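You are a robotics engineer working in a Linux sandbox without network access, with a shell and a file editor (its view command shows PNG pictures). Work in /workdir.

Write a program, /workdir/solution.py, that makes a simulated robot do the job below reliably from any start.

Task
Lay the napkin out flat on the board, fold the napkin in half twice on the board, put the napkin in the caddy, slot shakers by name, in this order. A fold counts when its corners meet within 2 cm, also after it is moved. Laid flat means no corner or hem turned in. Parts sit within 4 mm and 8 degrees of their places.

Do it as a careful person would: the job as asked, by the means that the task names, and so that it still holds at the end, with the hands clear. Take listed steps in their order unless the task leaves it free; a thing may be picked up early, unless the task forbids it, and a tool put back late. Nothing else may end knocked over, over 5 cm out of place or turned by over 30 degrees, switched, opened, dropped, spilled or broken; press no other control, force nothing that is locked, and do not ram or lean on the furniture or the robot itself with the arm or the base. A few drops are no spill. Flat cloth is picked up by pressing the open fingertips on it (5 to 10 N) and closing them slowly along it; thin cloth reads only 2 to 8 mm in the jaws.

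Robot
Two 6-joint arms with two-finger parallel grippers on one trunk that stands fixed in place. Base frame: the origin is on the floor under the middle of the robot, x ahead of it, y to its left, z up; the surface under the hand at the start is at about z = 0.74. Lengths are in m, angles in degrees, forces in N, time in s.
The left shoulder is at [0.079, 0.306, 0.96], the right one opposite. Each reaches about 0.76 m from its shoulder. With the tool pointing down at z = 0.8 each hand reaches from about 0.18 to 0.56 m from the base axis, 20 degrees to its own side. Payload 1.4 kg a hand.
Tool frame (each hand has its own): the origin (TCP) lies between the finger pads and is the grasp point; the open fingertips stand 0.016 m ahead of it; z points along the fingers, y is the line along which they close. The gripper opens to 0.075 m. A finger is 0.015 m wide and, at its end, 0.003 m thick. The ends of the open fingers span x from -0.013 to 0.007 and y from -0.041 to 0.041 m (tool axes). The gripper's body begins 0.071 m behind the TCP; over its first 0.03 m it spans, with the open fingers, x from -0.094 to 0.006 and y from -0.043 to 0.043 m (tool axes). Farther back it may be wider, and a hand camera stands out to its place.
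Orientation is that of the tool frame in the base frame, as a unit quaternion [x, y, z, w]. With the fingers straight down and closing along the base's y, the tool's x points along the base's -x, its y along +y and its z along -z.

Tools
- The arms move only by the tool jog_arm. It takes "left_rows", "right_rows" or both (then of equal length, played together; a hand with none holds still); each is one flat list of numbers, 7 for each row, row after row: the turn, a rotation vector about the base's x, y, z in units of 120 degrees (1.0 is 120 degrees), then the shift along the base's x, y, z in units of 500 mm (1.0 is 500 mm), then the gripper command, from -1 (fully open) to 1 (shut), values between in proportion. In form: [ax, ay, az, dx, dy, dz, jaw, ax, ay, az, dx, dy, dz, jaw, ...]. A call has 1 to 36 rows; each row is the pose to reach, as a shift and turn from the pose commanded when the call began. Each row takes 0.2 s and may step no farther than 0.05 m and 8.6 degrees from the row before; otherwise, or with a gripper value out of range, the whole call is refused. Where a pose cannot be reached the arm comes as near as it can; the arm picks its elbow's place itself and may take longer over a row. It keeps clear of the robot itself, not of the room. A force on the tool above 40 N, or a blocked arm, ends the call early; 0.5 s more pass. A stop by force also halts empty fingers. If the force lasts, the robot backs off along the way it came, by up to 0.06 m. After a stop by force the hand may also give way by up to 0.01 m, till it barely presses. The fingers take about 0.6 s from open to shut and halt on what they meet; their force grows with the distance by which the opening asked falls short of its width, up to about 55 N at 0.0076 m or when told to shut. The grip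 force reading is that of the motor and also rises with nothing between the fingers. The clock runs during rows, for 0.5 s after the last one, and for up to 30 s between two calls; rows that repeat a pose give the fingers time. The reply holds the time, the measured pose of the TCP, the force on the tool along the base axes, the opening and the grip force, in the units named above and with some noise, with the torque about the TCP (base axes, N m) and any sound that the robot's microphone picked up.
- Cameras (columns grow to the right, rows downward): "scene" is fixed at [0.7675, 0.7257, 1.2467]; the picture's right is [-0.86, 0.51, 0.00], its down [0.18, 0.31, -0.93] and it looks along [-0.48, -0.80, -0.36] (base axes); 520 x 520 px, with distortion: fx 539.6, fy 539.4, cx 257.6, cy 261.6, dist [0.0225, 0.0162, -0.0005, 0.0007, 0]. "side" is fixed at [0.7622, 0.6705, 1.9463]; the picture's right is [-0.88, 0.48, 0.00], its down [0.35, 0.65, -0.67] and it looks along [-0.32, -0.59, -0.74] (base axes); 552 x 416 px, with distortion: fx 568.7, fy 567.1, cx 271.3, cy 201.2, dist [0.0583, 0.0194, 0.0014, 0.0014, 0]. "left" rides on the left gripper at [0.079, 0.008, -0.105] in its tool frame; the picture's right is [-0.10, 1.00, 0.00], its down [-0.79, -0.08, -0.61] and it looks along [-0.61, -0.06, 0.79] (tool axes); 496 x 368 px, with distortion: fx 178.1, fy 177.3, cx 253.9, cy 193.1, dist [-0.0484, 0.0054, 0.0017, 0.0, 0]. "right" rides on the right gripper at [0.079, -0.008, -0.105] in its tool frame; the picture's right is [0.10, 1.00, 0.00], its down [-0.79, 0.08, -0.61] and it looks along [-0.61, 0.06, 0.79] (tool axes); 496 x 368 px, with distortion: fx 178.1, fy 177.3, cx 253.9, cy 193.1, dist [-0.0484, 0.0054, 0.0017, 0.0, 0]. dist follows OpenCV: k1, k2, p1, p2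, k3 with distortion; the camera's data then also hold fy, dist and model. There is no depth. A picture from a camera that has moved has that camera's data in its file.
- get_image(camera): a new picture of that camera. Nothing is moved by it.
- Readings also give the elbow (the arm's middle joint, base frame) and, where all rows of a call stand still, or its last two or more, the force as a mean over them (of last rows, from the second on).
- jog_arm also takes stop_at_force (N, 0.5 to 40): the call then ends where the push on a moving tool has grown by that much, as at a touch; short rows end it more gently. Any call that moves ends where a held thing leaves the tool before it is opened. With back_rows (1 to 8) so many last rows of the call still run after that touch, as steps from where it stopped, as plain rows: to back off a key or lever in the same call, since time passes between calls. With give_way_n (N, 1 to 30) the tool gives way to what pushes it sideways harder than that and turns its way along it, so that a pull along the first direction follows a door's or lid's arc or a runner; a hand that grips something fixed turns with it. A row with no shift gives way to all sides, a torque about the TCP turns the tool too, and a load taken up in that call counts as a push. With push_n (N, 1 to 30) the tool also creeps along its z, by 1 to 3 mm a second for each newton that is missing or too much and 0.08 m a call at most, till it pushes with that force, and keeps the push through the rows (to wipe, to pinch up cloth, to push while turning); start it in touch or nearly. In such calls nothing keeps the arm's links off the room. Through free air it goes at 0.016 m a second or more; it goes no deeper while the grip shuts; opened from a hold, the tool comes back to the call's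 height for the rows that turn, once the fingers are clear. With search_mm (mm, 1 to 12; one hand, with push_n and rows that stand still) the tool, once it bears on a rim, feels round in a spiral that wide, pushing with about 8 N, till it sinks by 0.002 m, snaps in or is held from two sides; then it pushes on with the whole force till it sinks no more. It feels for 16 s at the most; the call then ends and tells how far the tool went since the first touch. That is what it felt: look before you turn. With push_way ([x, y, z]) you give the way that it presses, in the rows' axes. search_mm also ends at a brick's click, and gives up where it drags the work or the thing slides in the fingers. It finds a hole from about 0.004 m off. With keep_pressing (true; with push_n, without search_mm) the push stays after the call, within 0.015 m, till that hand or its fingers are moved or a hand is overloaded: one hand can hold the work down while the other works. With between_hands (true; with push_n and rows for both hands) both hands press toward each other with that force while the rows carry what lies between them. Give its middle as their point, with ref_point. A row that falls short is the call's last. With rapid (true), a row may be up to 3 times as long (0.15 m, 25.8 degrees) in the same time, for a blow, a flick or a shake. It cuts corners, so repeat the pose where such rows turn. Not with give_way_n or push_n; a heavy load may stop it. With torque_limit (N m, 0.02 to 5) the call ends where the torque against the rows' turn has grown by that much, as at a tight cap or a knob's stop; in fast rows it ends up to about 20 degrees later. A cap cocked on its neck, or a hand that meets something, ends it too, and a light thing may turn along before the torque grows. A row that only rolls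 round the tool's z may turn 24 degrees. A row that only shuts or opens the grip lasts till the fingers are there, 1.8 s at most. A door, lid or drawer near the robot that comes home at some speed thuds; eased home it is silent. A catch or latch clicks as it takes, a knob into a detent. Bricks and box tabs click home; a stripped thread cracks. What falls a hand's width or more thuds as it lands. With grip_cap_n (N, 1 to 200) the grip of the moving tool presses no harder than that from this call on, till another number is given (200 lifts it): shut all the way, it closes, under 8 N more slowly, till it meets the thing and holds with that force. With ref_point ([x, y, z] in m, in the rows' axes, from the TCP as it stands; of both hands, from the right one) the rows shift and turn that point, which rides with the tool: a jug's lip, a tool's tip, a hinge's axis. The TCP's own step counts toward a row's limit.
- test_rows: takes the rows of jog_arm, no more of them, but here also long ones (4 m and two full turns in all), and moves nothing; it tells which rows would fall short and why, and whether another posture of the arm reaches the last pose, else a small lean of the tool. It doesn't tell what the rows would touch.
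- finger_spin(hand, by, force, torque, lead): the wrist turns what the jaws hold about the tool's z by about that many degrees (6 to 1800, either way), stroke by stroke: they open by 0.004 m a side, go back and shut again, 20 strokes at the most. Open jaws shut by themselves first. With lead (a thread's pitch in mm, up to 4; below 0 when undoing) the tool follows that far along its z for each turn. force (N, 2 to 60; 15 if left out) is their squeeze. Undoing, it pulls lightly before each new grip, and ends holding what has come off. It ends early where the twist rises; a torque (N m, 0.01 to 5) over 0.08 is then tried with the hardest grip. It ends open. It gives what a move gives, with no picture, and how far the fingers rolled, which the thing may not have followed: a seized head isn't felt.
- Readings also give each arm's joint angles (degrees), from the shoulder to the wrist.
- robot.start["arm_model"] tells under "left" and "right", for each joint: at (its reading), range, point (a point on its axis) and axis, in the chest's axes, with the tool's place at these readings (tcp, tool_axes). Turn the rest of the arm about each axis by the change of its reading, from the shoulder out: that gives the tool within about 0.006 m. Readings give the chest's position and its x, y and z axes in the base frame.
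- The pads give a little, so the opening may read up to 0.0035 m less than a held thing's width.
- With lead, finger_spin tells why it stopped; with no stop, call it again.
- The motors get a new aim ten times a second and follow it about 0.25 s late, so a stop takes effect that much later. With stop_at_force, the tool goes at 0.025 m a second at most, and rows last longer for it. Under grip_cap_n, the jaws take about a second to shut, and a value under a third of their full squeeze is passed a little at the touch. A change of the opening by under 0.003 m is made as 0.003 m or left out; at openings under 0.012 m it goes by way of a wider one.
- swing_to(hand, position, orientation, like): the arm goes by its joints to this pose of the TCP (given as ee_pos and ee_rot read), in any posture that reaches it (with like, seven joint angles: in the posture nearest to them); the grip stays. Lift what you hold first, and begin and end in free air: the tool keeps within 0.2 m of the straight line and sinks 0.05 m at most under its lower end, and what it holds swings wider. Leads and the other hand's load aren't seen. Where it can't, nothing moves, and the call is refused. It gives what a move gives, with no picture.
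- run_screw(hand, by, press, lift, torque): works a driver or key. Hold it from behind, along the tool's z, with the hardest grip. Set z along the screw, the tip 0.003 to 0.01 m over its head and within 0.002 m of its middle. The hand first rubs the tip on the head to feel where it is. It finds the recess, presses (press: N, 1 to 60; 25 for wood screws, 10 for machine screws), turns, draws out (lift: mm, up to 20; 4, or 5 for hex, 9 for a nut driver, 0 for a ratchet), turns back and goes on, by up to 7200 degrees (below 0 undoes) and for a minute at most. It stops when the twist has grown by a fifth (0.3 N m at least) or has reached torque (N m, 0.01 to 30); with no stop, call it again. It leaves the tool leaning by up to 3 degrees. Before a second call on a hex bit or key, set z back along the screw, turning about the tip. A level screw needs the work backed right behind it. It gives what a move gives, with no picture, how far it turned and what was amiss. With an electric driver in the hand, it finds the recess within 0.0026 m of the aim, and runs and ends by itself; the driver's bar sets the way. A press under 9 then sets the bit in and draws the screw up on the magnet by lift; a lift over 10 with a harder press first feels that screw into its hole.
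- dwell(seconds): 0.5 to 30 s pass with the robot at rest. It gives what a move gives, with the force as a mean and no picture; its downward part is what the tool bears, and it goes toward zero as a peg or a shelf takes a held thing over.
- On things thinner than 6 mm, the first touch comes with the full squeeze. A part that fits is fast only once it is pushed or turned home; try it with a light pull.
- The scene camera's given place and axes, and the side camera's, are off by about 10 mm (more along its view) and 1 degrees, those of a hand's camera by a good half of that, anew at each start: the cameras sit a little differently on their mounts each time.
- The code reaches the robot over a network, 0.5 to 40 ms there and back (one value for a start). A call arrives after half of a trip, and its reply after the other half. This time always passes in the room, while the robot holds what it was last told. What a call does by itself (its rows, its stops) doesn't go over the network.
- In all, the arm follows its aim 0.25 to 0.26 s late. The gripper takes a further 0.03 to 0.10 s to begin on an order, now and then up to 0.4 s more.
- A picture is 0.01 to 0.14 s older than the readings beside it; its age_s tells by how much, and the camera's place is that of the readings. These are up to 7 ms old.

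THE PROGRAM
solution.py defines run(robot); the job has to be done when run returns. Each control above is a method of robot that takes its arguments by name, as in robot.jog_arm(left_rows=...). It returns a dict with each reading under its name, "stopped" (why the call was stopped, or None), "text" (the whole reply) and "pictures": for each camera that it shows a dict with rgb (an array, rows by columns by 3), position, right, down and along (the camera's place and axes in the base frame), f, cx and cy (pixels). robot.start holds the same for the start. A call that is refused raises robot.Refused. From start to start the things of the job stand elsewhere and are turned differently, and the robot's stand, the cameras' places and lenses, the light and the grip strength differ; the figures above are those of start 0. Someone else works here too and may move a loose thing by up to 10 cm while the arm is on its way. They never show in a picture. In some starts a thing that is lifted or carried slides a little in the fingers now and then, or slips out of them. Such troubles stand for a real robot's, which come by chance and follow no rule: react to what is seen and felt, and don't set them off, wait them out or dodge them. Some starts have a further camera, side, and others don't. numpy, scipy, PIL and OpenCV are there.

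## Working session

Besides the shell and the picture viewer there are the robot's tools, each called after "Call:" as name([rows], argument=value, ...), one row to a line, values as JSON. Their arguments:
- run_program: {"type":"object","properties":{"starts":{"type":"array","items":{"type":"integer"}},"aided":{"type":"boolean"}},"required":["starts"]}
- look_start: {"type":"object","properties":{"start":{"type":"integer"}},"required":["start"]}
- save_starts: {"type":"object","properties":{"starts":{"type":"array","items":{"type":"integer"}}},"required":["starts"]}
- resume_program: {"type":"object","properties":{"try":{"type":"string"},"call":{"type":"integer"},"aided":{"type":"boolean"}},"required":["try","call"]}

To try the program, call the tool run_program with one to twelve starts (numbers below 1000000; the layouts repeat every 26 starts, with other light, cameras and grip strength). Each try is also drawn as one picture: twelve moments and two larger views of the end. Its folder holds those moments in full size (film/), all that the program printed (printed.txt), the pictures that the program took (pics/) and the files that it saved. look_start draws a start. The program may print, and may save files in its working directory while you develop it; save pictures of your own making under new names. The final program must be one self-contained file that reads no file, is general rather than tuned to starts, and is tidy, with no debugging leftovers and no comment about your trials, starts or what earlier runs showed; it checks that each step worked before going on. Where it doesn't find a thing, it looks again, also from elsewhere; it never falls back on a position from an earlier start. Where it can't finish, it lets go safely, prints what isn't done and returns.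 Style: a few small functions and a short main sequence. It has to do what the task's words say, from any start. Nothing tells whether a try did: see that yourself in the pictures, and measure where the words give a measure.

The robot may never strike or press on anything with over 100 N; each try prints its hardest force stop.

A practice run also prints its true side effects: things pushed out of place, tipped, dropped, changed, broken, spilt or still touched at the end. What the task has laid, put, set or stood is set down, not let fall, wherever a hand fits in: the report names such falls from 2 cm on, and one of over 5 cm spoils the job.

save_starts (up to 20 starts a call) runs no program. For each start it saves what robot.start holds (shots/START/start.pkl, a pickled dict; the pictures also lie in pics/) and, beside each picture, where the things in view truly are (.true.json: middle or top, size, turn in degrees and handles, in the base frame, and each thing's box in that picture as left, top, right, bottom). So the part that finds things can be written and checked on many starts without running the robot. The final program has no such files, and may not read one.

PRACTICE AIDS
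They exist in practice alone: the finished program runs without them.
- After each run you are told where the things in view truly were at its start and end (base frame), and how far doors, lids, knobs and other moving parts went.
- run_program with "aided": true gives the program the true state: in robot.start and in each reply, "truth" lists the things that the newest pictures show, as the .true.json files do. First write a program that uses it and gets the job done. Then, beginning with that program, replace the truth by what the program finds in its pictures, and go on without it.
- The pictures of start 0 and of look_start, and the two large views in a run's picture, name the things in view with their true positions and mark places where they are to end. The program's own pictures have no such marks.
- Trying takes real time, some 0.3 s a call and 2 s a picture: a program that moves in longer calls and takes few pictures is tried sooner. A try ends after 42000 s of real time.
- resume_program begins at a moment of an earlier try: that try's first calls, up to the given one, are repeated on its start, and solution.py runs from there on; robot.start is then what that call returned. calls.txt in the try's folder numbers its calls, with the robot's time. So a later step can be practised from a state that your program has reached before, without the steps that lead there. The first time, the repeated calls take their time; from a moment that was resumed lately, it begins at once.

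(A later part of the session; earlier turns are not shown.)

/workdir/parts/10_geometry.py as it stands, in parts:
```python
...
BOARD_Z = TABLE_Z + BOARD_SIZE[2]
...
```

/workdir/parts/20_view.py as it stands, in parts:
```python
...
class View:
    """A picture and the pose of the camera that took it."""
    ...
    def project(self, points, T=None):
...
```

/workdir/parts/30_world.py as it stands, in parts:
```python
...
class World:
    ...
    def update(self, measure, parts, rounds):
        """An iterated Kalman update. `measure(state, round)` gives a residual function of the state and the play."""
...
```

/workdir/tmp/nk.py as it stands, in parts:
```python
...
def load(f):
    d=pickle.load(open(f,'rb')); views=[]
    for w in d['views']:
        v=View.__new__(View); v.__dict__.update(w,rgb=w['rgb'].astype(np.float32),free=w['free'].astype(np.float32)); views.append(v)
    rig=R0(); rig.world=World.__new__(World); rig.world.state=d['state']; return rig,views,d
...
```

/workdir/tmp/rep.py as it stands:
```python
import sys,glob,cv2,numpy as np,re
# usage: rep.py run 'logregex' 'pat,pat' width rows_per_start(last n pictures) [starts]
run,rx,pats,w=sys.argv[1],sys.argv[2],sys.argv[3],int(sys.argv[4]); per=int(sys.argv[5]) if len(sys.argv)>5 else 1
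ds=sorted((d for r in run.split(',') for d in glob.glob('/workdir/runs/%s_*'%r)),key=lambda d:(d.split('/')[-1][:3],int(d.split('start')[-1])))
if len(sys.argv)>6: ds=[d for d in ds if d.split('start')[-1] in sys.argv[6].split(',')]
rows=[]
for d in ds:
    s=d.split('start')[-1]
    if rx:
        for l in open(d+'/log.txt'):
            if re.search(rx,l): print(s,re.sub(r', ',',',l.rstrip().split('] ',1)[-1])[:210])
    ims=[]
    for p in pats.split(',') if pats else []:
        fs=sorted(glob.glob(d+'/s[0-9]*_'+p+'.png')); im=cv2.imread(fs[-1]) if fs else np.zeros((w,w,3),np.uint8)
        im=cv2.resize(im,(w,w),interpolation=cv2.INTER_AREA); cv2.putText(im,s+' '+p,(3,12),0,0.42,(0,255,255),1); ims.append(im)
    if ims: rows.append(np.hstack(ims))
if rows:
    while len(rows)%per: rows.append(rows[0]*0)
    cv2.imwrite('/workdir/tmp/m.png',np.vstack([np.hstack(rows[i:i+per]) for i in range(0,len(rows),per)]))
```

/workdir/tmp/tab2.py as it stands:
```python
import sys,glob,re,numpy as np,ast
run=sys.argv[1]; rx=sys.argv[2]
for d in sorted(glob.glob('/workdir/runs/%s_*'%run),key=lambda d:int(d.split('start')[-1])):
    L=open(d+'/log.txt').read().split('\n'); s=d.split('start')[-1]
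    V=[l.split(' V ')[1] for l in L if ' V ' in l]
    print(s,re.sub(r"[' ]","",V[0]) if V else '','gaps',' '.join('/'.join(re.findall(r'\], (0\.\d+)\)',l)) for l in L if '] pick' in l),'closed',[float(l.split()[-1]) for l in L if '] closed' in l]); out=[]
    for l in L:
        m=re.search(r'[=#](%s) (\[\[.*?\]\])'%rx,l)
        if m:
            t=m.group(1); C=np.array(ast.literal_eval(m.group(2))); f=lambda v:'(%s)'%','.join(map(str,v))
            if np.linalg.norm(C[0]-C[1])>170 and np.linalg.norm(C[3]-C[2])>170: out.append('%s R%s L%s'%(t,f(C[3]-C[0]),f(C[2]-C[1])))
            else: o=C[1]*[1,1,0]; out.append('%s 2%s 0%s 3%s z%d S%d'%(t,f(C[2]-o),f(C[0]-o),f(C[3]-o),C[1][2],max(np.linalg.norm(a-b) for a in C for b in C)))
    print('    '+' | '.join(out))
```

```bash
cd /workdir; cat exp/p16.py; python3 tmp/tab2.py 109 'strip|placed2|square|fixed|caddy' | cut -c1-250; grep -h "LAND" runs/109_start*/log.txt | cut -c1-100 | head -40
```

```text
def grip_on(rig, hand, pinch, corner, hem):
    inset = (pinch.middle + pinch.drift * pinch.bite - corner) @ hem[:3, :3] * [1, 1, 0]
    R = hem[:3, :3].T @ rig.tool(hand)[:3, :3]
    return pose(inset - R @ TIP, R)
def pick_up_f(rig, pinches, height, force):
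    global pressing
    old = pressing; pressing = lambda n: old(force)
    try: return pick_up(rig, pinches, height)
    finally: pressing = old
def carry(rig, napkin, opened, V):
    kind = V.get("carry", "closed")
    angle = opened + 180 if kind == "closed" else opened
    corner = napkin.corners[np.argmax((napkin.corners - napkin.middle) @ direction(angle))]
    out = unit(corner - napkin.middle); way = direction(45 + 90 * round((heading_of(out) - 45) / 90))
    middle = compartment(rig)[:3, 3]; end = middle + 0.1 * way; end[0] = max(end[0], 0.235)
    hand = min(HANDS, key=lambda hand: max(rig.distance(hand, corner), rig.distance(hand, end)))
    if kind == "closed": pinch = hem_pinch(corner, out, 0.035, 45 if out[0] * out[1] < 0 else -45)
    else:
        corner = open_corner(napkin, opened)[0]; pinch = hem_pinch(corner - 0.006 * out, out, 0.04, 45 if out[0] * out[1] < 0 else -45)
    log("carry", kind, hand, round(heading_of(out)), round(pinch.heading))
    ok = pick_up_f(rig, {hand: pinch}, 0.024, 10); probe("heldC")
    if ok:
        heading = pinch.heading + wrap(heading_of(way) - heading_of(out))
        if V.get("hang"):
            start = at_height(rig.tip(hand), BOARD_Z)
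            path = [start - 0.04 * out + 0.12 * UP, start - 0.1 * out + 0.25 * UP] + [end - a * way + z * UP for a, z in ((0.24, 0.27), (0.2, 0.2), (0.09, 0.14), (0.03, 0.07), (0, 0.014))]
            rig.go({hand: [tool_pose(p, h) for p, h in zip(path, [pinch.heading] * 2 + [heading])]}, 0.12); probe("hung")
            rig.go({hand: [tool_pose(p, heading) for p in path[3:]]}, 0.08)
        else:
            sx = np.sign(way[0])
            path = [at_height(rig.tip(hand), 0.79)] + list(apply(compartment(rig), [(-0.04 * sx, 0.12, 0.049), (-0.0 * sx, 0.01, 0.034)])) + [end + 0.014 * UP]
            rig.go({hand: [tool_pose(p, h) for p, h in zip(path, (pinch.heading, heading - 25 * sx, heading - 10 * sx, heading))]}, 0.08)
        probe("carried")
    rig.grip({hand: 0.04}, rows=4); rig.rise([hand], CLEAR_Z, 0.1); rig.busy.clear()
    v = rig.look_at(hand, middle, 0.97, 0); note(rig, "caddy", [v], None, middle)

def open_corner(n, opened):
    yaw = opened + wrap(n.yaw + 45 - opened, 90)
    near = n.outline[np.linalg.norm(n.outline - n.farthest(direction(yaw)), axis=1) < 0.08]
    normals = [direction(yaw + a) for a in (45, -45)]
    return at_height(sum((near @ v).max() * v for v in normals), BOARD_Z), normals

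BASE = [(-0.065, 0, 0.3), (0.005, 0, 0.255), (0.07, 0, 0.195), (0.13, 0, 0.14)]
LANDINGS = dict(base={}, Ahigh=dict(roll=20), Ehigh=dict(roll=-20), fast=dict(speed=0.24), toA=dict(side=-0.05), toE=dict(side=0.05), tight=dict(sep=0.012), slack=dict(sep=-0.02),
                drag=dict(steps=[(-0.09, 0, 0.28), (-0.04, 0, 0.245), (0.06, 0, 0.235), (0.14, 0, 0.16)]), plunge=dict(steps=[(-0.04, 0, 0.3), (-0.02, 0, 0.25), (0.0, 0, 0.2), (0.13, 0, 0.14)]),
                Afront=dict(yaw=-25), Efront=dict(yaw=25), Ehigh2=dict(roll=-35))
def hands_at(rig, grips, sep, frames, speed=0.1):
    stop = rig.go({hand: [f @ shifted(T, side_of(hand) * sep / 2 * LEFT) for f in frames] for hand, T in grips.items()}, speed)
    if stop: log("stop", stop)
def landing(rig, grips, sep, place, s, L, name):
    steps = [(-0.09, 0, 0.335)] + L.get("steps", BASE)
    frames = [place @ pose(np.add(p, [0, s * L.get("side", 0) * w2, 0]), turn(np.radians([s * L.get("roll", 0) * w, 0, s * L.get("yaw", 0) * w]))) for p, w, w2 in zip(steps, (1, 1, 1, 0.7, 0), (1, 1, 0.5, 0, 0))]
    sep += L.get("sep", 0); pair = (2, 1) if s > 0 else (3, 0)
    hands_at(rig, grips, sep, frames[:1], 0.15); rig.grip({h: 0.0 for h in HANDS}, rows=2)
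    C = truth_now(rig); hang = (C[pair[0]] - C[pair[1]]) * [1, s, 1]
    hands_at(rig, grips, sep, frames[1:], L.get("speed", 0.1))
    C = truth_now(rig); off = (C[pair[0]] - C[pair[1]]) * [1, s, 1]
    if name in ("base", "Ehigh", "Ahigh"): snap2("l" + name)
    log("LAND", name, (off * 1000).round().astype(int).tolist(), "hang", (hang * 1000).round().astype(int).tolist(), "at", ((C[pair[1]] - place[:3, 3]) * [1000, 1000 * s, 1000]).round().astype(int).tolist(), "sep", int(1000 * np.linalg.norm(rig.tip("left") - rig.tip("right"))))
def lay2(rig, grips, sep, place, s, V):
    a = "left" if s > 0 else "right"; yaw = heading_of(place[:3, 0])
    for steps in ([(0.06, 0.095), (0.03, 0.07)], [(0.012, 0.035), (0, 0.014)]):
        seen = napkin_on_board(rig, [rig.look(hand) for hand in HANDS])
        below = {hand: seen.farthest(direction(yaw + 135 * side_of(hand))) for hand in HANDS}
        hem = hem_frame(below)[:3, :3]; corner, normals = open_corner(seen, yaw + 135 * s)
        log("below", [((c - board_top(rig)[:3, 3])[:2] * 1000).round().tolist() for c in list(below.values()) + [corner]], "wished", ((place - board_top(rig))[:2, 3] * 1000).round())
        hands_at(rig, grips, sep, [pose(corner, hem) @ pose([x + 0.002, -s * (sep / 2 + 0.004), z]) for x, z in steps], 0.06)
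    rig.settle({hand: pose(corner, hem) @ shifted(T, [0.002, side_of(hand) * sep / 2 - s * (sep / 2 + 0.004), 0.014]) for hand, T in grips.items()}); probe("placed2")
def fold_again(rig, strip, V):
    s = page_side(rig)
    near_hand = "left" if s > 0 else "right"; far_hand = other(near_hand)
    for attempt, (inset, bite) in enumerate([(0.02, 0.064), (0.022, 0.068)] if V.get("comp") else [(0.014, 0.054), (0.017, 0.06)]):
        C = strip.corners
        corners = dict(zip((near_hand, far_hand), (C[2], C[3]) if s > 0 else (C[1], C[0])))
        hem = hem_frame(corners); yaw = heading_of(hem[:3, 0])
        pa = pleat(corners[near_hand], direction(yaw - 45 * s), 45 * s, inset, bite)
        pe = hem_pinch(corners[far_hand], -direction(yaw + 45 * s), V.get("d", 0.032), 45 * s, 0.002)
        pinches = {near_hand: pa, far_hand: pe}
        ok = pick_up(rig, {near_hand: pa}, 0.014); probe("heldA")
        if ok and 0.0018 <= rig.gap(near_hand) < 0.005:
            T = leaned(tool_pose(at_height(pa.middle, BOARD_Z + 0.01), pa.heading), np.cross(direction(-25 * s), UP) * np.radians(V.get("lean", 30)))
            rig.go({near_hand: T}, 0.1)
            rig.openings[far_hand] = pe.bite; rig.travel({far_hand: shifted(pe.pose(rig, far_hand), 0.07 * UP)})
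            seen = napkin_on_board(rig, [rig.look(far_hand)])
            E = seen.farthest(-direction(yaw + 45 * s)) if seen else corners[far_hand]; log("E moved", ((E - corners[far_hand]) * 1000).round())
            if np.linalg.norm(E - corners[far_hand]) < 0.045:
                corners[far_hand] = E; pe = pinches[far_hand] = hem_pinch(E, -direction(yaw + 45 * s), V.get("d", 0.032), 45 * s, 0.002)
            if pick_up(rig, {far_hand: pe}, 0.012): break
        let_go(rig, pinches); TAG[0] = "strip"; strip = see_napkin(rig); result(rig, "again"); TAG[0] = "fold2"
    else: return None
    probe("heldE")
    hem = hem_frame(corners) @ pose([0, 0, 0], turn(np.radians(yaw - heading_of(hem_frame(corners)[:3, 0])) * UP))
    grips = {hand: grip_on(rig, hand, pinch, corners[hand], hem) for hand, pinch in pinches.items()}
    R = hem[:3, :3].T @ tool_pose(np.zeros(3), pe.heading)[:3, :3]
    grips[far_hand] = pose(apply(grips[far_hand], TIP) - R @ TIP, R)
    sep = V.get("width", 0.156)
    middle = onto_board(rig, np.array([0.41, 0, BOARD_Z]), 0.145)
    place = pose(middle - 0.055 * AHEAD)
    low, top = hem @ pose([0.04, 0, 0.15]), place @ pose([-0.09, 0, 0.335])
    hands_at(rig, grips, sep, [between(low, top, t) for t in (0, 0.25, 0.5, 0.75, 1)]); probe("top2")
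    for name in V["land"] + ["base"]:
        if holds_cloth(rig, HANDS): landing(rig, grips, sep, place, s, LANDINGS[name], name)
    if holds_cloth(rig, HANDS):
        hands_at(rig, grips, sep, [place @ pose([0.09, 0, 0.115])]); lay2(rig, grips, sep, place, s, V)
    let_go(rig, pinches)
    return 135 * s

L1, L2 = ["Ahigh", "Ehigh", "fast", "toA", "toE", "tight", "base"], ["drag", "plunge", "Afront", "Efront", "Ehigh2", "slack", "base"]
L3 = ["fast", "toA", "tight", "drag", "plunge", "Ahigh", "base"]
VARIANTS = {2602: dict(land=L1, hang=1), 2628: dict(land=L2), 2654: dict(land=L1, comp=1), 2680: dict(land=L2, comp=1, hang=1), 2706: dict(land=L1, comp=1, hang=1), 2732: dict(land=L2, comp=1),
            2145: dict(land=L3, hang=1), 2171: dict(land=L3, comp=1, carry="open"), 2118: dict(land=L3, carry="open"), 2144: dict(land=L3, comp=1, hang=1), 1983: dict(land=L1, comp=1, carry="open"), 2009: dict(land=L2, hang=1)}
def experiment(robot):
    V = VARIANTS[START]; PAR.update(left=(0.002, 0.011, 0), right=(-0.005, -0.002, 0)); log("V", {k: v for k, v in V.items() if k != "land"}); CAP[0] = 200
    rig = Rig(robot); survey(rig); RIG[:] = [rig]
    if V.get("comp"): PAR.update(dict(left=(0.006, 0.018, 0), right=(0.001, 0.004, 0)) if page_side(rig) > 0 else dict(left=(0.012, 0.008, 0), right=(-0.003, -0.008, 0)))
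    n = lay_flat(rig); log("FLAT"); CAP[0] = 420
    while not fold_by_corners(rig, push_away(rig, n)): n = lay_flat(rig)
    TAG[0] = "strip"; n = see_napkin(rig); result(rig, "strip")
    TAG[0] = "fold2"; opened = fold_again(rig, n, V); TAG[0] = "square"; n = see_napkin(rig); result(rig, "square")
    if opened is not None and spread(truth("napkin", "own_corners")) < 70:
        carry(rig, n, opened, V); result(rig, "caddy")
1983 {comp:1,carry:open} gaps 0.0015/0.002 0.0026 0.0022 0.0022 closed []
    strip R(4,13,1) L(10,0,10) | placed2 2(4,-10,34) 0(-9,3,1) 3(35,-8,4) z13 S45 | square 2(-9,-7,8) 0(-5,-8,1) 3(43,-32,7) z2 S57 | caddy R(48,-28,-10) L(27,-3,0)
2009 {hang:1} gaps 0.0016/0.002 0.0023 0.0022 closed []
    strip R(7,9,7) L(4,0,8) | placed2 2(-4,-8,11) 0(-11,-23,2) 3(68,-74,9) z1 S100 | square 2(3,-9,1) 0(-2,-29,2) 3(72,-73,9) z1 S102
2118 {carry:open} gaps 0.002/0.0016 0.0023 0.0023 0.0027 closed []
    strip R(7,1,1) L(-9,-16,0) | placed2 2(-4,0,6) 0(-14,0,2) 3(13,-12,4) z12 S29 | square 2(3,-8,4) 0(-12,-5,1) 3(15,-17,3) z2 S29 | caddy 2(11,-9,1) 0(-20,-5,-14) 3(108,223,-12) z-14 S261
2144 {comp:1,hang:1} gaps 0.0015/0.0022 0.0025 0.0025 closed []
    strip R(8,3,1) L(-1,-9,6) | placed2 2(20,-3,30) 0(-37,-1,2) 3(127,13,1) z19 S164 | square 2(15,-11,18) 0(-31,-2,1) 3(134,11,1) z13 S165
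2145 {hang:1} gaps 0.0015/0.0019 0.0023 0.0015 closed []
    strip R(3,1,3) L(2,-11,21) | placed2 2(7,-29,79) 0(-73,47,1) 3(-48,25,2) z45 S135 | square 2(4,-26,13) 0(-68,46,1) 3(-40,28,3) z10 S102
2171 {comp:1,carry:open} gaps 0.0017/0.002 0.0025 0.002 closed []
    strip R(2,22,0) L(35,-17,11) | placed2 2(-8,3,1) 0(-4,9,0) 3(67,-26,11) z1 S81 | square 2(-12,-1,1) 0(-5,9,1) 3(68,-31,11) z1 S86
2602 {hang:1} gaps 0.0016/0.0022 0.0022 0.0024 0.0027 closed []
    strip R(3,-3,6) L(2,-18,2) | placed2 2(31,20,5) 0(7,10,11) 3(16,11,23) z1 S37 | square 2(31,25,5) 0(7,14,1) 3(-4,-2,8) z1 S44 | caddy 2(26,17,-10) 0(-36,-19,-15) 3(-46,-33,-9) z-15 S87
2628 {} gaps 0.0017/0.0022 0.002 0.0031 0.0 closed []
    strip R(6,4,6) L(1,-14,1) | placed2 2(20,29,6) 0(7,23,12) 3(28,21,29) z1 S44 | square 2(17,39,5) 0(8,25,3) 3(18,21,18) z1 S42 | caddy 2(19,38,5) 0(10,24,3) 3(20,21,18) z1 S42
2654 {comp:1} gaps 0.0017/0.0022 0.003 0.0022 0.0 closed []
    strip R(9,11,10) L(5,-2,13) | placed2 2(3,1,1) 0(4,-9,6) 3(28,-21,28) z1 S44 | square 2(1,-1,1) 0(-1,-4,2) 3(1,-29,18) z2 S33 | caddy 2(1,0,1) 0(-2,-4,2) 3(3,-29,18) z2 S33
2680 {comp:1,hang:1} gaps 0.0016/0.002 0.003 0.0022 0.0022 closed []
    strip R(6,6,1) L(-1,-11,4) | placed2 2(31,10,1) 0(6,-5,19) 3(17,-15,17) z8 S34 | square 2(33,6,1) 0(1,-11,4) 3(10,-24,9) z2 S38 | caddy 2(42,7,-15) 0(-13,-46,-12) 3(4,-43,-9) z-13 S76
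2706 {comp:1,hang:1} gaps 0.0017/0.0022 0.0025 0.0028 0.0 closed []
    strip R(6,5,1) L(4,-10,1) | placed2 2(16,-5,1) 0(10,3,16) 3(23,-4,22) z1 S31 | square 2(16,-5,1) 0(-3,-12,9) 3(10,-16,16) z1 S24 | caddy 2(16,-4,1) 0(-3,-11,7) 3(13,-16,14) z1 S24
2732 {comp:1} gaps 0.0016/0.0019 0.0026 0.0022 0.0 closed []
    strip R(6,9,5) L(6,-5,6) | placed2 2(16,-2,1) 0(9,-8,16) 3(21,-17,18) z4 S30 | square 2(16,-2,1) 0(0,-14,9) 3(11,-28,7) z4 S30 | caddy 2(16,-2,1) 0(2,-15,10) 3(13,-28,8) z4 S31
[179 247s] LAND Ahigh [12, 60, 8] hang [-11, 50, 33] at [24, 14, 1] sep 110
[185 255s] LAND Ehigh [38, 45, 8] hang [3, 15, 29] at [-34, 3, 1] sep 114
[190 259s] LAND fast [7, 4, 26] hang [10, 13, 29] at [-77, 89, 28] sep 117
[195 266s] LAND toA [32, 13, 2] hang [10, 14, 28] at [-16, 67, 1] sep 116
[200 273s] LAND toE [44, 7, 8] hang [12, 10, 27] at [23, 137, 1] sep 116
[205 278s] LAND tight [8, -4, 26] hang [11, -6, 26] at [-86, 89, 54] sep 120
[211 280s] LAND base [6, -4, 25] hang [6, -3, 26] at [-61, 85, 27] sep 120
[217 283s] LAND base [10, -3, 25] hang [9, -4, 26] at [-84, 91, 38] sep 120
[142 191s] LAND drag [39, 36, 11] hang [-7, 17, 31] at [-17, 34, 5] sep 118
[147 199s] LAND plunge [32, 32, 7] hang [-1, 21, 29] at [-27, 55, 3] sep 122
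[152 207s] LAND Afront [55, 33, 6] hang [-2, 29, 37] at [-30, 52, 3] sep 123
[157 215s] LAND Efront [45, 62, 9] hang [-1, 25, 27] at [-36, 1, 3] sep 124
[162 224s] LAND Ehigh2 [39, 20, -2] hang [26, 27, 9] at [-48, -65, 3] sep 124
[167 231s] LAND slack [67, 68, 5] hang [11, 42, 35] at [-66, 12, 4] sep 106
[173 239s] LAND base [66, 66, 6] hang [-2, 32, 39] at [-60, 6, 3] sep 120
[179 246s] LAND base [62, 63, 6] hang [1, 32, 37] at [-61, 9, 3] sep 122
[186 251s] LAND fast [80, 51, 16] hang [-8, -2, 21] at [-26, 70, 1] sep 111
[191 259s] LAND toA [34, 14, 4] hang [19, -20, 10] at [-37, 45, 2] sep 117
[196 267s] LAND tight [19, 1, 0] hang [10, -12, 7] at [-24, 76, 2] sep 126
[201 276s] LAND drag [17, 6, 1] hang [19, -10, 7] at [-15, 64, 4] sep 126
[206 283s] LAND plunge [14, -9, 0] hang [17, -8, 7] at [-18, 97, 1] sep 126
[212 288s] LAND Ahigh [41, 29, 4] hang [33, 33, 5] at [-112, 67, 37] sep 125
[218 295s] LAND base [25, 7, 3] hang [33, 14, 4] at [-25, 94, 2] sep 124
[224 304s] LAND base [27, 8, 3] hang [22, -4, 6] at [-35, 75, 2] sep 125
[136 188s] LAND fast [169, 18, 0] hang [75, -15, 53] at [-44, 78, 1] sep 107
[141 196s] LAND toA [134, 4, 0] hang [76, 1, 55] at [-37, 66, 1] sep 117
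[146 204s] LAND tight [138, -17, 0] hang [69, -13, 60] at [-25, 98, 1] sep 122
[151 212s] LAND drag [146, -17, 0] hang [68, -9, 60] at [-16, 95, 1] sep 121
[156 221s] LAND plunge [105, -21, 0] hang [75, -18, 60] at [-10, 121, 1] sep 120
[162 226s] LAND Ahigh [44, -76, 54] hang [52, -79, 55] at [-9, 130, 41] sep 120
[168 233s] LAND base [135, -46, 0] hang [60, -53, 59] at [-25, 117, 1] sep 121
[174 241s] LAND base [141, -46, 0] hang [99, -42, 57] at [-21, 114, 1] sep 119
[141 188s] LAND fast [16, 59, -8] hang [-26, 55, 9] at [10, 21, 9] sep 117
[146 197s] LAND toA [9, 57, 13] hang [-32, 66, 4] at [22, -13, 1] sep 120
[151 205s] LAND tight [25, 57, 0] hang [-12, 55, 8] at [13, 15, 1] sep 126
[156 213s] LAND drag [43, 142, 14] hang [-20, 65, 6] at [26, 0, 1] sep 126
[161 221s] LAND plunge [27, 43, 4] hang [-16, 64, 6] at [-20, 29, 1] sep 126
[167 230s] LAND Ahigh [10, 60, 10] hang [-43, 37, 12] at [36, 31, 1] sep 124
[173 238s] LAND base [23, 26, 1] hang [-13, 47, 2] at [5, 26, 1] sep 126
[179 246s] LAND base [23, 34, 0] hang [-36, 51, 6] at [5, 21, 1] sep 127
```

```bash
cd /workdir; ls runs/109_start2680 | grep png | tr '\n' ' '; python3 tmp/rep.py 109 'XXXX' 'strip,pheldE,ptop2,pplaced2,square,near1' 160 2 >/dev/null; cat tmp/tab2.py
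```

```text
film.png s017_start.png s030_draw_corner.png s041_draw_corner.png s053_draw_corner.png s065_draw_corner.png s086_fold_by_cor.png s089_fold_by_cor.png s094_pplaced.png s101_strip.png s120_pheldA.png s123_fold2.png s137_pheldE.png s139_ptop2.png s175_lbase.png s181_lbase.png s184_fold2.png s187_fold2.png s191_pplaced2.png s198_square.png s213_pheldC.png s215_phung.png s217_pcarried.png s221_caddy.png import sys,glob,re,numpy as np,ast
run=sys.argv[1]; rx=sys.argv[2]
for d in sorted(glob.glob('/workdir/runs/%s_*'%run),key=lambda d:int(d.split('start')[-1])):
    L=open(d+'/log.txt').read().split('\n'); s=d.split('start')[-1]
    V=[l.split(' V ')[1] for l in L if ' V ' in l]
    print(s,re.sub(r"[' ]","",V[0]) if V else '','gaps',' '.join('/'.join(re.findall(r'\], (0\.\d+)\)',l)) for l in L if '] pick' in l),'closed',[float(l.split()[-1]) for l in L if '] closed' in l]); out=[]
    for l in L:
        m=re.search(r'[=#](%s) (\[\[.*?\]\])'%rx,l)
        if m:
            t=m.group(1); C=np.array(ast.literal_eval(m.group(2))); f=lambda v:'(%s)'%','.join(map(str,v))
            if np.linalg.norm(C[0]-C[1])>170 and np.linalg.norm(C[3]-C[2])>170: out.append('%s R%s L%s'%(t,f(C[3]-C[0]),f(C[2]-C[1])))
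            else: o=C[1]*[1,1,0]; out.append('%s 2%s 0%s 3%s z%d S%d'%(t,f(C[2]-o),f(C[0]-o),f(C[3]-o),C[1][2],max(np.linalg.norm(a-b) for a in C for b in C)))
    print('    '+' | '.join(out))
```

View /workdir/tmp/m.png

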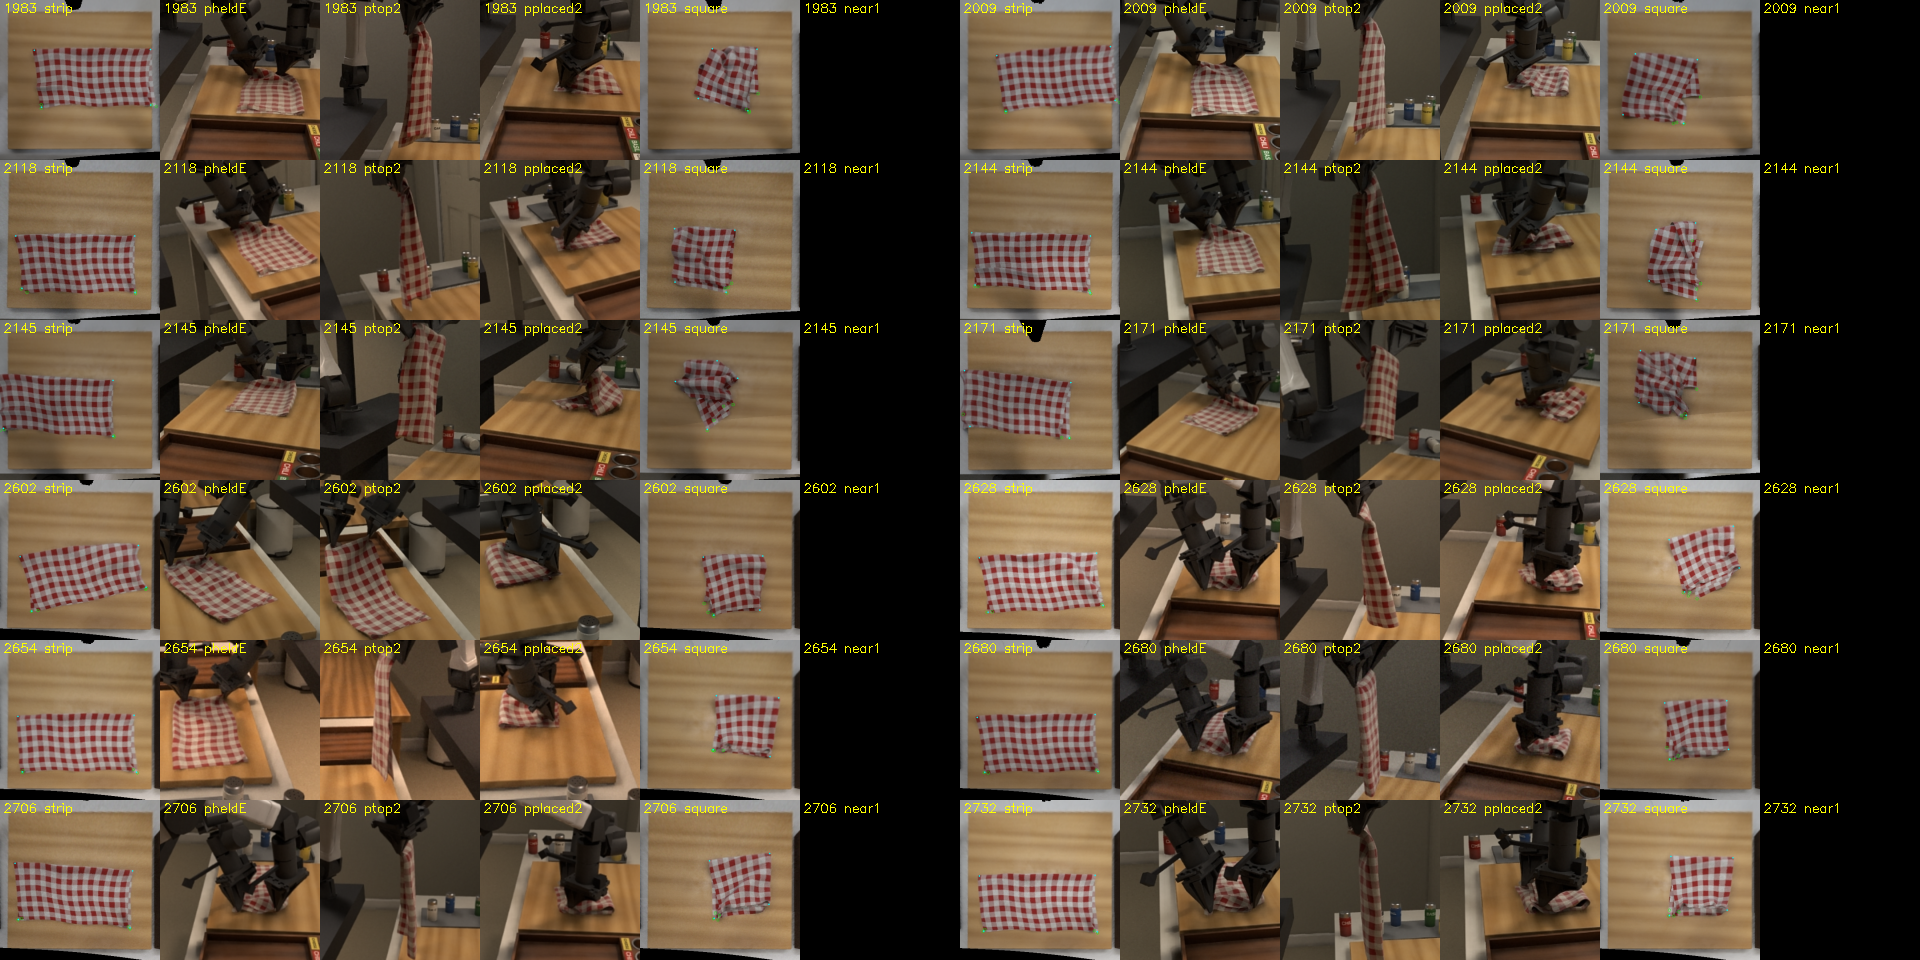

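```bash
cd /workdir; cat > tmp/zoomc.py <<'E'
import sys,glob,pickle,cv2,numpy as np
exec(open('parts/10_geometry.py').read()); exec(open('parts/20_view.py').read())
ims=[]
for spec in sys.argv[1:]:
    run,s,tag,k=spec.split(':')
    f=sorted(glob.glob('runs/%s_start%s/k*_%s.pkl'%(run,s,tag)))[0]; d=pickle.load(open(f,'rb')); C=d['C']; p=C[int(k)]
    best=None
    for vd in d['views']:
        v=View.__new__(View); v.__dict__.update(vd,rgb=vd['rgb'].astype(np.float32))
        u=v.project(p); r=np.linalg.norm(v.place-p)
        if 30<u[0]<466 and 30<u[1]<338 and (best is None or r<best[0]): best=(r,v,u.astype(int))
    r,v,u=best; a=np.pad(np.clip(v.rgb,0,255).astype(np.uint8),((40,40),(40,40),(0,0)))[u[1]:u[1]+80,u[0]:u[0]+80]
    a=cv2.resize(a,(320,320),interpolation=cv2.INTER_CUBIC)[...,::-1].copy()
    for j,c in enumerate(C):
        w=((v.project(c)-u+40.5)*4).astype(int); cv2.circle(a,tuple(int(x) for x in w),3,(0,255,0) if j==int(k) else (255,255,0),1)
    cv2.putText(a,spec+' z%d'%(1000*(p[2]-BOARD_Z)),(3,12),0,0.45,(0,255,255),1); ims.append(a)
while len(ims)%5: ims.append(ims[0]*0)
cv2.imwrite('tmp/m.png',np.vstack([np.hstack(ims[i:i+5]) for i in range(0,len(ims),5)]))
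E
python3 tmp/zoomc.py 110:2035:strip:3 110:2061:strip:3 110:2758:strip:3 110:2035:strip:2 110:2862:strip:2 109:2654:strip:3 109:2654:strip:2 109:2654:square:3 109:2706:square:3 109:2732:square:3 110:2170:square:3 110:2197:square:3 109:2628:square:3 109:2680:square:3 109:2602:square:3
```

```text
(no output)
```

View /workdir/tmp/m.png

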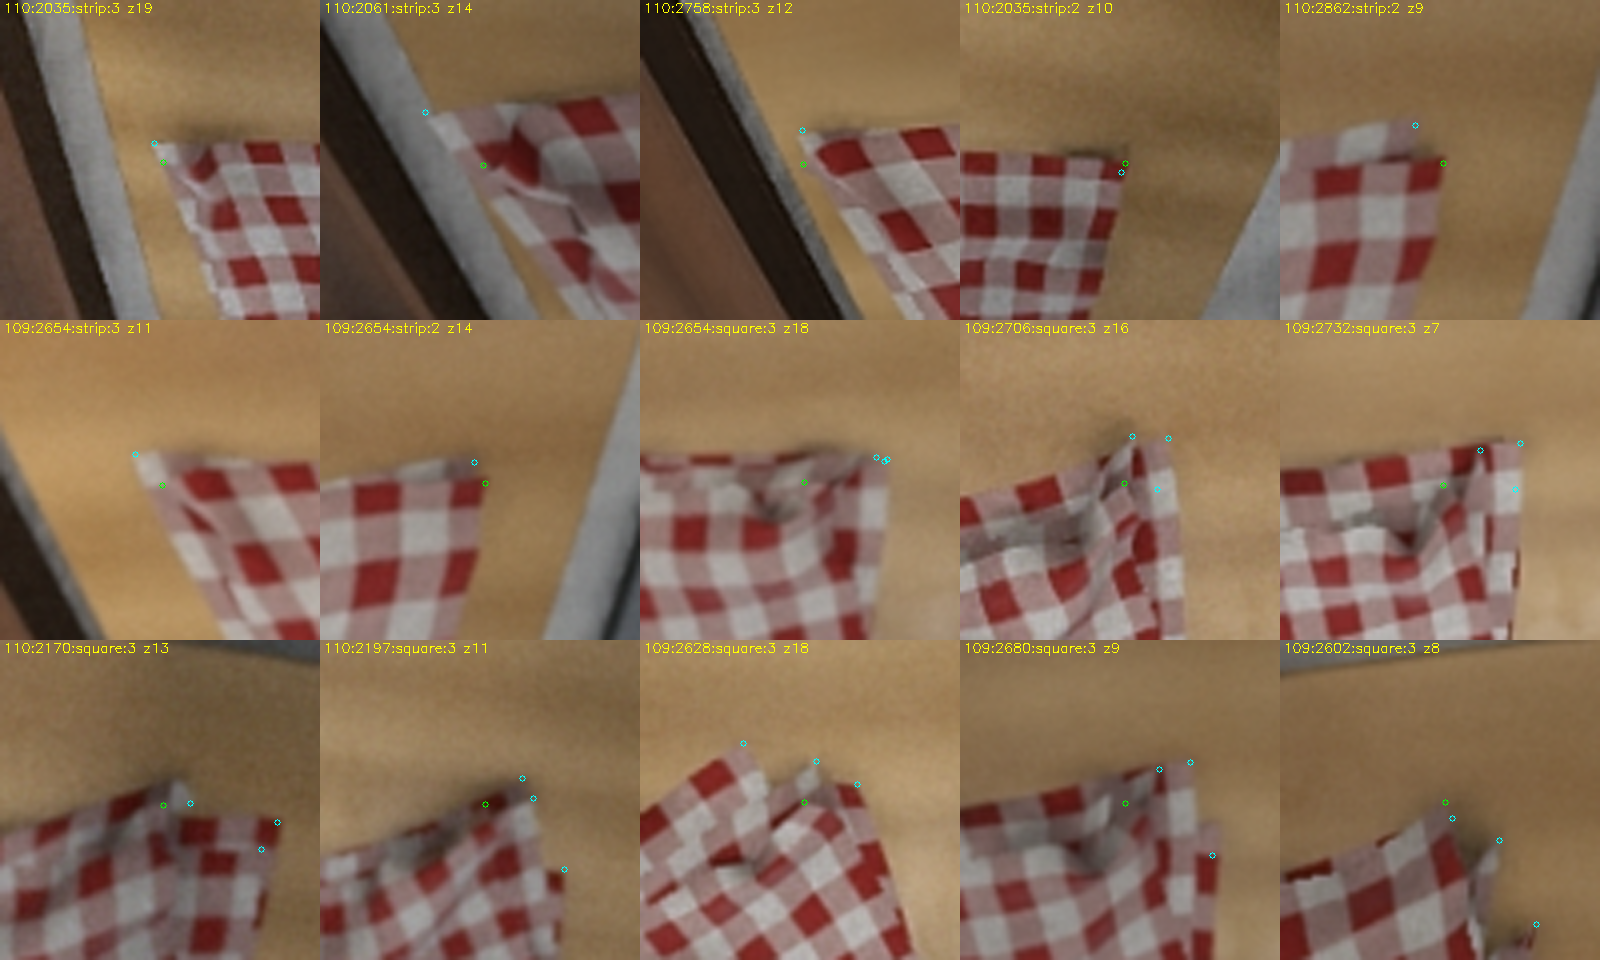

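```bash
cd /workdir; ls exp; grep -ln "gather\|def tap" exp/*.py; grep -n -A22 "def gather" exp/p1[345].py | cut -c1-260 | head -70; for r in 105 106 107 108; do python3 tmp/tab2.py $r 'square|gather[a-z0-9]*|tap[a-z0-9]*' | grep -B1 -E "gather|tap" | cut -c1-330 | head -14; done
```

```text
base.py
cloth.py
common.py
e1.py
e10.py
e11.py
e12.py
e13.py
e14.py
e15.py
e16.py
e17.py
e18.py
e19.py
e2.py
e20.py
e21.py
e3.py
e4.py
e5.py
e6.py
e7.py
e8.py
e9.py
f1.py
f2.py
f3.py
f4.py
f5.py
f6.py
f7.py
g1.py
g2.py
g3.py
g4.py
g5.py
h1.py
p1.py
p10.py
p11.py
p12.py
p13.py
p14.py
p15.py
p16.py
p17.py
p2.py
p3.py
p4.py
p5.py
p6.py
p7.py
p8.py
p9.py
q1.py
q2.py
wrap.py
exp/p15.py
exp/p15.py:102:def gather(rig, n, opened, steps):
exp/p15.py-103-    corner, normals = open_corner(n, opened); out = unit(sum(normals)); log("corner", ((corner - board_top(rig)[:3, 3]) * 1000).round(), round(heading_of(out)))
exp/p15.py-104-    for kind, *a in steps:
exp/p15.py-105-        if kind == "tap":
exp/p15.py-106-            k, side, depth = a[:3]; p = corner - side * normals[1 - k]
exp/p15.py-107-            tap(rig, p + 0.016 * normals[k], p - (depth + 0.003) * normals[k], *a[3:]); corner = corner - depth * normals[k]
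exp/p15.py-108-        elif kind == "pull":
exp/p15.py-109-            stroke(rig, corner - a[0] * out, corner + (a[1] - a[0]) * out); corner = corner + a[1] * out
exp/p15.py-110-        elif kind == "notch":
exp/p15.py-111-            inset, gap, push = a; hand = rig.nearer(corner); heading = wrap(heading_of(out), 180)
exp/p15.py-112-            above = {hand: rig.eased(hand, tool_pose(corner - inset * out + 0.015 * UP, heading))}; rig.openings[hand] = 0.075
exp/p15.py-113-            rig.travel(above); rig.settle(above); level(rig, [hand])
exp/p15.py-114-            rig.jog({hand: [(np.r_[-push * u * out, 0, 0, 0], 0.075 + u * (gap - 0.075)) for u in np.r_[np.linspace(0, 1, 14)[1:], 1, 1]]}, **pressing(6))
exp/p15.py-115-            rig.grip({hand: 0.06}, rows=3); rig.rise([hand], BOARD_Z + 0.06, 0.08); corner = corner - (push + inset - gap / 2) * out
exp/p15.py-116-        probe("g" + kind)
exp/p15.py-117-T = lambda d, g=0.0: [("tap", 0, 0.035, d, g), ("tap", 1, 0.025, d, g), ("tap", 0, 0.018, 0.01, g), ("pull", 0.018, 0.03)]
exp/p15.py-118-T1 = lambda d, g=0.0: [("tap", 1, 0.035, d, g), ("tap", 0, 0.025, d, g), ("tap", 1, 0.018, 0.01, g), ("pull", 0.018, 0.03)]
exp/p15.py-119-N = lambda *a: [("notch", *a), ("pull", 0.018, 0.03)]
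exp/p15.py-120-DRAG = [(-0.11, 0.29), (-0.03, 0.22), (0.06, 0.15), (0.13, 0.13), (0.09, 0.115)]
exp/p15.py-121-VARIANTS = {2446: dict(g=[T(0.03), T(0.02)]), 2472: dict(g=[T1(0.02), T1(0.02)]), 2498: dict(g=[N(0.025, 0.025, 0.01), T(0.02)]), 2524: dict(g=[T(0.03, 0.03), N(0.02, 0.02, 0.005)], steps=DRAG), 2550: dict(g=[N(0.02, 0.015, 0.02), N(0.02, 0.015,
exp/p15.py-122-            2576: dict(g=[T1(0.04), T(0.02)]),
exp/p15.py-123-            2067: dict(g=[T(0.03), T(0.02)]), 2093: dict(g=[T1(0.03), N(0.02, 0.02, 0.005)], steps=DRAG), 2119: dict(g=[N(0.025, 0.025, 0.01), T1(0.02)]), 2040: dict(g=[T(0.04), T(0.02)]), 2066: dict(g=[T(0.03, 0.03), T(0.02)], steps=DRAG), 2092
exp/p15.py-124-def experiment(robot):
```

```bash
cd /workdir; grep -h "=strip" runs/10[789]_*/log.txt runs/110_*/log.txt | grep -o "top [0-9]*" | awk '{print $2}' | sort -n | tr '\n' ' '; echo; grep -h "@draw_c" runs/110_*/log.txt | grep -o "z\[[^]]*\] open [0-9.]*" | awk '$NF>0.95' | head -30 | tr '\n' ';'; echo; python3 - <<'E'
import json,glob
d=json.load(open(glob.glob('/workdir/shots/0/pics/*scene.true.json')[0]))
d=d if isinstance(d,list) else d.get('things',d)
for t in d:
    if 'napkin' in str(t.get('name')): print(t)
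E
```

```text
13 13 13 13 14 14 14 14 14 14 14 14 14 14 14 14 14 14 14 14 14 14 15 15 15 15 15 15 15 15 15 15 15 15 15 15 15 16 16 17 17 19 19 20 22 25 26 
z[4 1 1 1] open 0.97;z[6 1 1 1] open 0.97;z[4 1 1 1] open 0.97;z[1 1 1 1] open 0.97;z[1 1 1 1] open 0.96;z[1 1 1 1] open 0.97;z[1 1 1 1] open 0.99;z[1 1 1 1] open 0.99;z[1 1 1 1] open 0.96;z[2 1 1 1] open 0.98;z[2 1 1 1] open 0.97;z[2 1 1 1] open 0.99;z[2 1 1 1] open 0.98;z[1 1 1 1] open 0.96;z[2 1 1 1] open 0.97;z[1 1 1 1] open 0.96;z[1 1 1 1] open 0.97;z[1 1 1 1] open 0.97;z[1 1 1 1] open 0.96;z[1 1 1 1] open 0.97;z[2 1 1 1] open 0.96;
{'name': 'napkin', 'centre': [0.439, -0.191, 0.775], 'corners': [[0.301, -0.18, 0.771], [0.346, -0.326, 0.787], [0.583, -0.25, 0.775], [0.532, -0.058, 0.763]], 'top_z': 0.815, 'own_corners': [[0.583, -0.25, 0.775], [0.532, -0.058, 0.763], [0.321, -0.192, 0.763], [0.35, -0.325, 0.763]], 'lies_open': 0.45, 'box': [79, 276, 225, 363]}
```

```bash
cd /workdir; sed -n 92,101p exp/p15.py | cut -c1-260; sed -n 124,150p exp/p15.py | cut -c1-260; python3 tmp/tab2.py 108 'square|g[a-z]*|fix[a-z0-9]*' | cut -c1-700
```

```text
def tap(rig, start, end, gap=0.0):
    hand = min(HANDS, key=lambda hand: rig.distance(hand, start))
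    heading = rig.bearing(hand, start) / 2; heading += wrap(heading_of(end - start) + (0 if gap else 90) - heading, 180)
    above = {hand: rig.eased(hand, tool_pose(onto_board(rig, start, 0.006) + 0.015 * UP, heading))}
    rig.openings[hand] = gap
    if not rig.travel(above):
        rig.settle(above, 0.002); rig.grip({hand: gap}, rows=8, **pressing(5))
        for share in (1, 0.7): rig.go({hand: shifted(rig.tool(hand), share * (end - rig.tip(hand)) * [1, 1, 0])}, 0.04, **pressing(3))
        rig.go({hand: shifted(rig.tool(hand), 0.012 * unit(start - end) + 0.012 * UP)}, 0.06)
    rig.rise([hand], BOARD_Z + 0.04, 0.08)
def experiment(robot):
    V = VARIANTS[START]; PAR.update(left=(0.002, 0.011, 0), right=(-0.005, -0.002, 0)); log("V", list(V)); CAP[0] = 190
    rig = Rig(robot); survey(rig); RIG[:] = [rig]
    n = lay_flat(rig); log("FLAT"); CAP[0] = 380
    while not fold_by_corners(rig, push_away(rig, n)): n = lay_flat(rig)
    TAG[0] = "strip"; n = see_napkin(rig); result(rig, "strip")
    TAG[0] = "fold2"; opened = fold_again(rig, n, V); TAG[0] = "square"; n = see_napkin(rig); result(rig, "square")
    for k, steps in enumerate(V["g"]):
        if opened is not None and spread(truth("napkin", "own_corners")) < 100:
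            log("G", steps); gather(rig, n, opened, steps); TAG[0] = "tidy%d" % k; n = see_napkin(rig); result(rig, "tidy")
2040 [g] gaps 0.0016/0.0019 0.0019 0.0021 closed []
    square 2(-11,-26,3) 0(-8,21,2) 3(73,-19,2) z17 S90 | gtap 2(-13,-20,3) 0(-2,12,2) 3(77,-48,1) z17 S99 | gtap 2(-14,-31,1) 0(-9,4,3) 3(58,-57,1) z4 S90 | gtap 2(-17,-30,1) 0(-9,4,3) 3(58,-69,1) z5 S99 | gpull 2(-24,-17,1) 0(-8,3,2) 3(69,-48,3) z5 S98 | gtap 2(-23,-15,0) 0(-7,0,3) 3(68,-61,2) z5 S101 | gtap 2(-24,-13,1) 0(-6,3,1) 3(65,-59,2) z5 S100 | gtap 2(-25,-14,0) 0(-6,2,1) 3(65,-66,2) z5 S103 | gpull 2(-25,-20,-10) 0(-5,3,1) 3(76,-57,2) z3 S108
2066 [g,steps] gaps 0.0017/0.002 0.0022 0.0022 closed []
    square 2(10,-24,3) 0(-29,-2,1) 3(23,-60,17) z14 S79 | gtap 2(10,-23,3) 0(-29,-1,1) 3(17,-53,14) z15 S70 | gtap 2(10,-25,5) 0(-27,-10,1) 3(31,-61,12) z14 S78 | gtap 2(4,-26,6) 0(-28,-6,1) 3(23,-45,4) z14 S64 | gpull 2(3,-26,5) 0(-28,-5,1) 3(18,-70,9) z14 S80 | gtap 2(3,-25,5) 0(-28,-5,1) 3(13,-52,12) z14 S63 | gtap 2(3,-25,5) 0(-28,-4,1) 3(17,-53,15) z14 S67 | gtap 2(2,-26,5) 0(-28,-5,1) 3(14,-47,14) z14 S60 | gpull 2(-1,-26,5) 0(-28,0,1) 3(5,-78,8) z14 S84
2067 [g] gaps 0.0017/0.0021 0.0027 0.0 0.0025 0.0021 closed []
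    square 2(-15,-12,6) 0(-24,28,1) 3(26,-9,4) z21 S62 | gtap 2(-18,-7,7) 0(-17,30,1) 3(23,-16,3) z20 S60 | gtap 2(-17,-6,6) 0(-18,32,1) 3(30,-17,6) z20 S68 | gtap 2(-17,-4,6) 0(-14,33,1) 3(28,-20,1) z20 S67 | gpull 2(-18,-4,6) 0(-15,34,1) 3(27,-20,1) z20 S68 | gtap 2(-18,-2,6) 0(-9,35,1) 3(20,-25,1) z20 S66 | gtap 2(-18,-1,6) 0(-8,35,1) 3(19,-21,3) z21 S62 | gtap 2(-18,-1,6) 0(-6,35,1) 3(18,-23,3) z20 S62 | gpull 2(-21,6,5) 0(-2,43,1) 3(14,-30,1) z15 S74
2092 [g] gaps 0.0017/0.0018 0.0022 0.0 0.0022 0.002 closed []
    square 2(-5,-8,1) 0(-29,74,1) 3(80,21,1) z6 S121
2093 [g,steps] gaps  closed []
    
2119 [g] gaps 0.0/0.0021 0.0018/0.0015 0.0024 0.0 0.0027 0.0018 closed []
    square 2(-44,-2,1) 0(-60,20,1) 3(49,-13,6) z1 S113
2446 [g] gaps 0.0018/0.0018 0.0022 0.0018 closed []
    square 2(24,15,9) 0(-1,1,12) 3(7,-16,31) z1 S41 | gtap 2(23,13,8) 0(0,5,8) 3(1,-13,29) z1 S40 | gtap 2(26,8,9) 0(0,6,9) 3(2,-13,30) z2 S38 | gtap 2(24,8,9) 0(0,6,13) 3(13,-11,38) z1 S40 | gpull 2(23,14,7) 0(7,10,1) 3(2,-8,5) z1 S30 | gtap 2(22,12,8) 0(8,10,2) 3(2,-7,5) z1 S27 | gtap 2(23,10,8) 0(7,11,3) 3(3,-5,5) z1 S26 | gtap 2(22,10,9) 0(10,12,4) 3(3,-5,8) z1 S25 | gpull 2(21,14,6) 0(8,13,1) 3(3,-2,5) z1 S25
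2472 [g] gaps 0.0017/0.0017 0.0024 0.0031 closed []
    square 2(27,25,1) 0(0,2,2) 3(-1,-12,14) z1 S48 | gtap 2(27,22,1) 0(-1,1,1) 3(-2,-12,15) z1 S46 | gtap 2(26,22,1) 0(-2,3,3) 3(-2,-10,18) z1 S45 | gtap 2(25,19,1) 0(-3,2,3) 3(-1,-10,18) z1 S42 | gpull 2(25,20,1) 0(-10,2,3) 3(-4,-8,20) z1 S44 | gtap 2(25,17,1) 0(-13,-1,1) 3(-4,-10,21) z1 S44 | gtap 2(25,19,1) 0(-11,1,1) 3(-2,-9,22) z1 S44 | gtap 2(27,18,1) 0(-13,0,1) 3(-1,-7,21) z1 S43 | gpull 2(26,19,1) 0(-19,0,1) 3(-14,-8,12) z1 S49
2498 [g] gaps 0.0019/0.0021 0.0034 0.0025 closed []
    square 2(28,15,1) 0(6,2,3) 3(8,-11,11) z1 S34 | gnotch 2(10,-1,2) 0(7,6,13) 3(4,-10,19) z11 S20 | gpull 2(20,7,1) 0(13,7,4) 3(-3,-12,4) z1 S29 | gtap 2(19,6,1) 0(16,7,4) 3(-1,-12,3) z1 S26 | gtap 2(17,5,1) 0(16,8,7) 3(1,-10,4) z2 S23 | gtap 2(17,6,1) 0(17,8,8) 3(3,-11,7) z4 S23 | gpull 2(17,6,1) 0(14,10,3) 3(-4,-7,1) z1 S24
2524 [g,steps] gaps 0.0015/0.0021 0.003 0.0027 closed []
    square 2(20,22,1) 0(15,8,1) 3(9,-5,6) z1 S29 | gtap 2(19,22,1) 0(13,8,1) 3(5,-4,10) z1 S30 | gtap 2(22,21,1) 0(15,12,1) 3(5,-9,13) z1 S36 | gtap 2(21,23,1) 0(16,13,1) 3(6,-9,16) z1 S38 | gpull 2(19,23,1) 0(18,15,2) 3(-2,-6,9) z1 S36 | gnotch 2(10,15,1) 0(12,8,6) 3(-4,-5,12) z3 S26 | gpull 2(13,16,1) 0(16,10,2) 3(-7,-2,2) z1 S26
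2550 [g,steps] gaps 0.0017/0.0017 0.0029 0.0017 closed []
    square R(7,6,11) L(-14,-23,0)
2576 [g] gaps 0.0015/0.002 0.0073 0.0032 closed []
    
```

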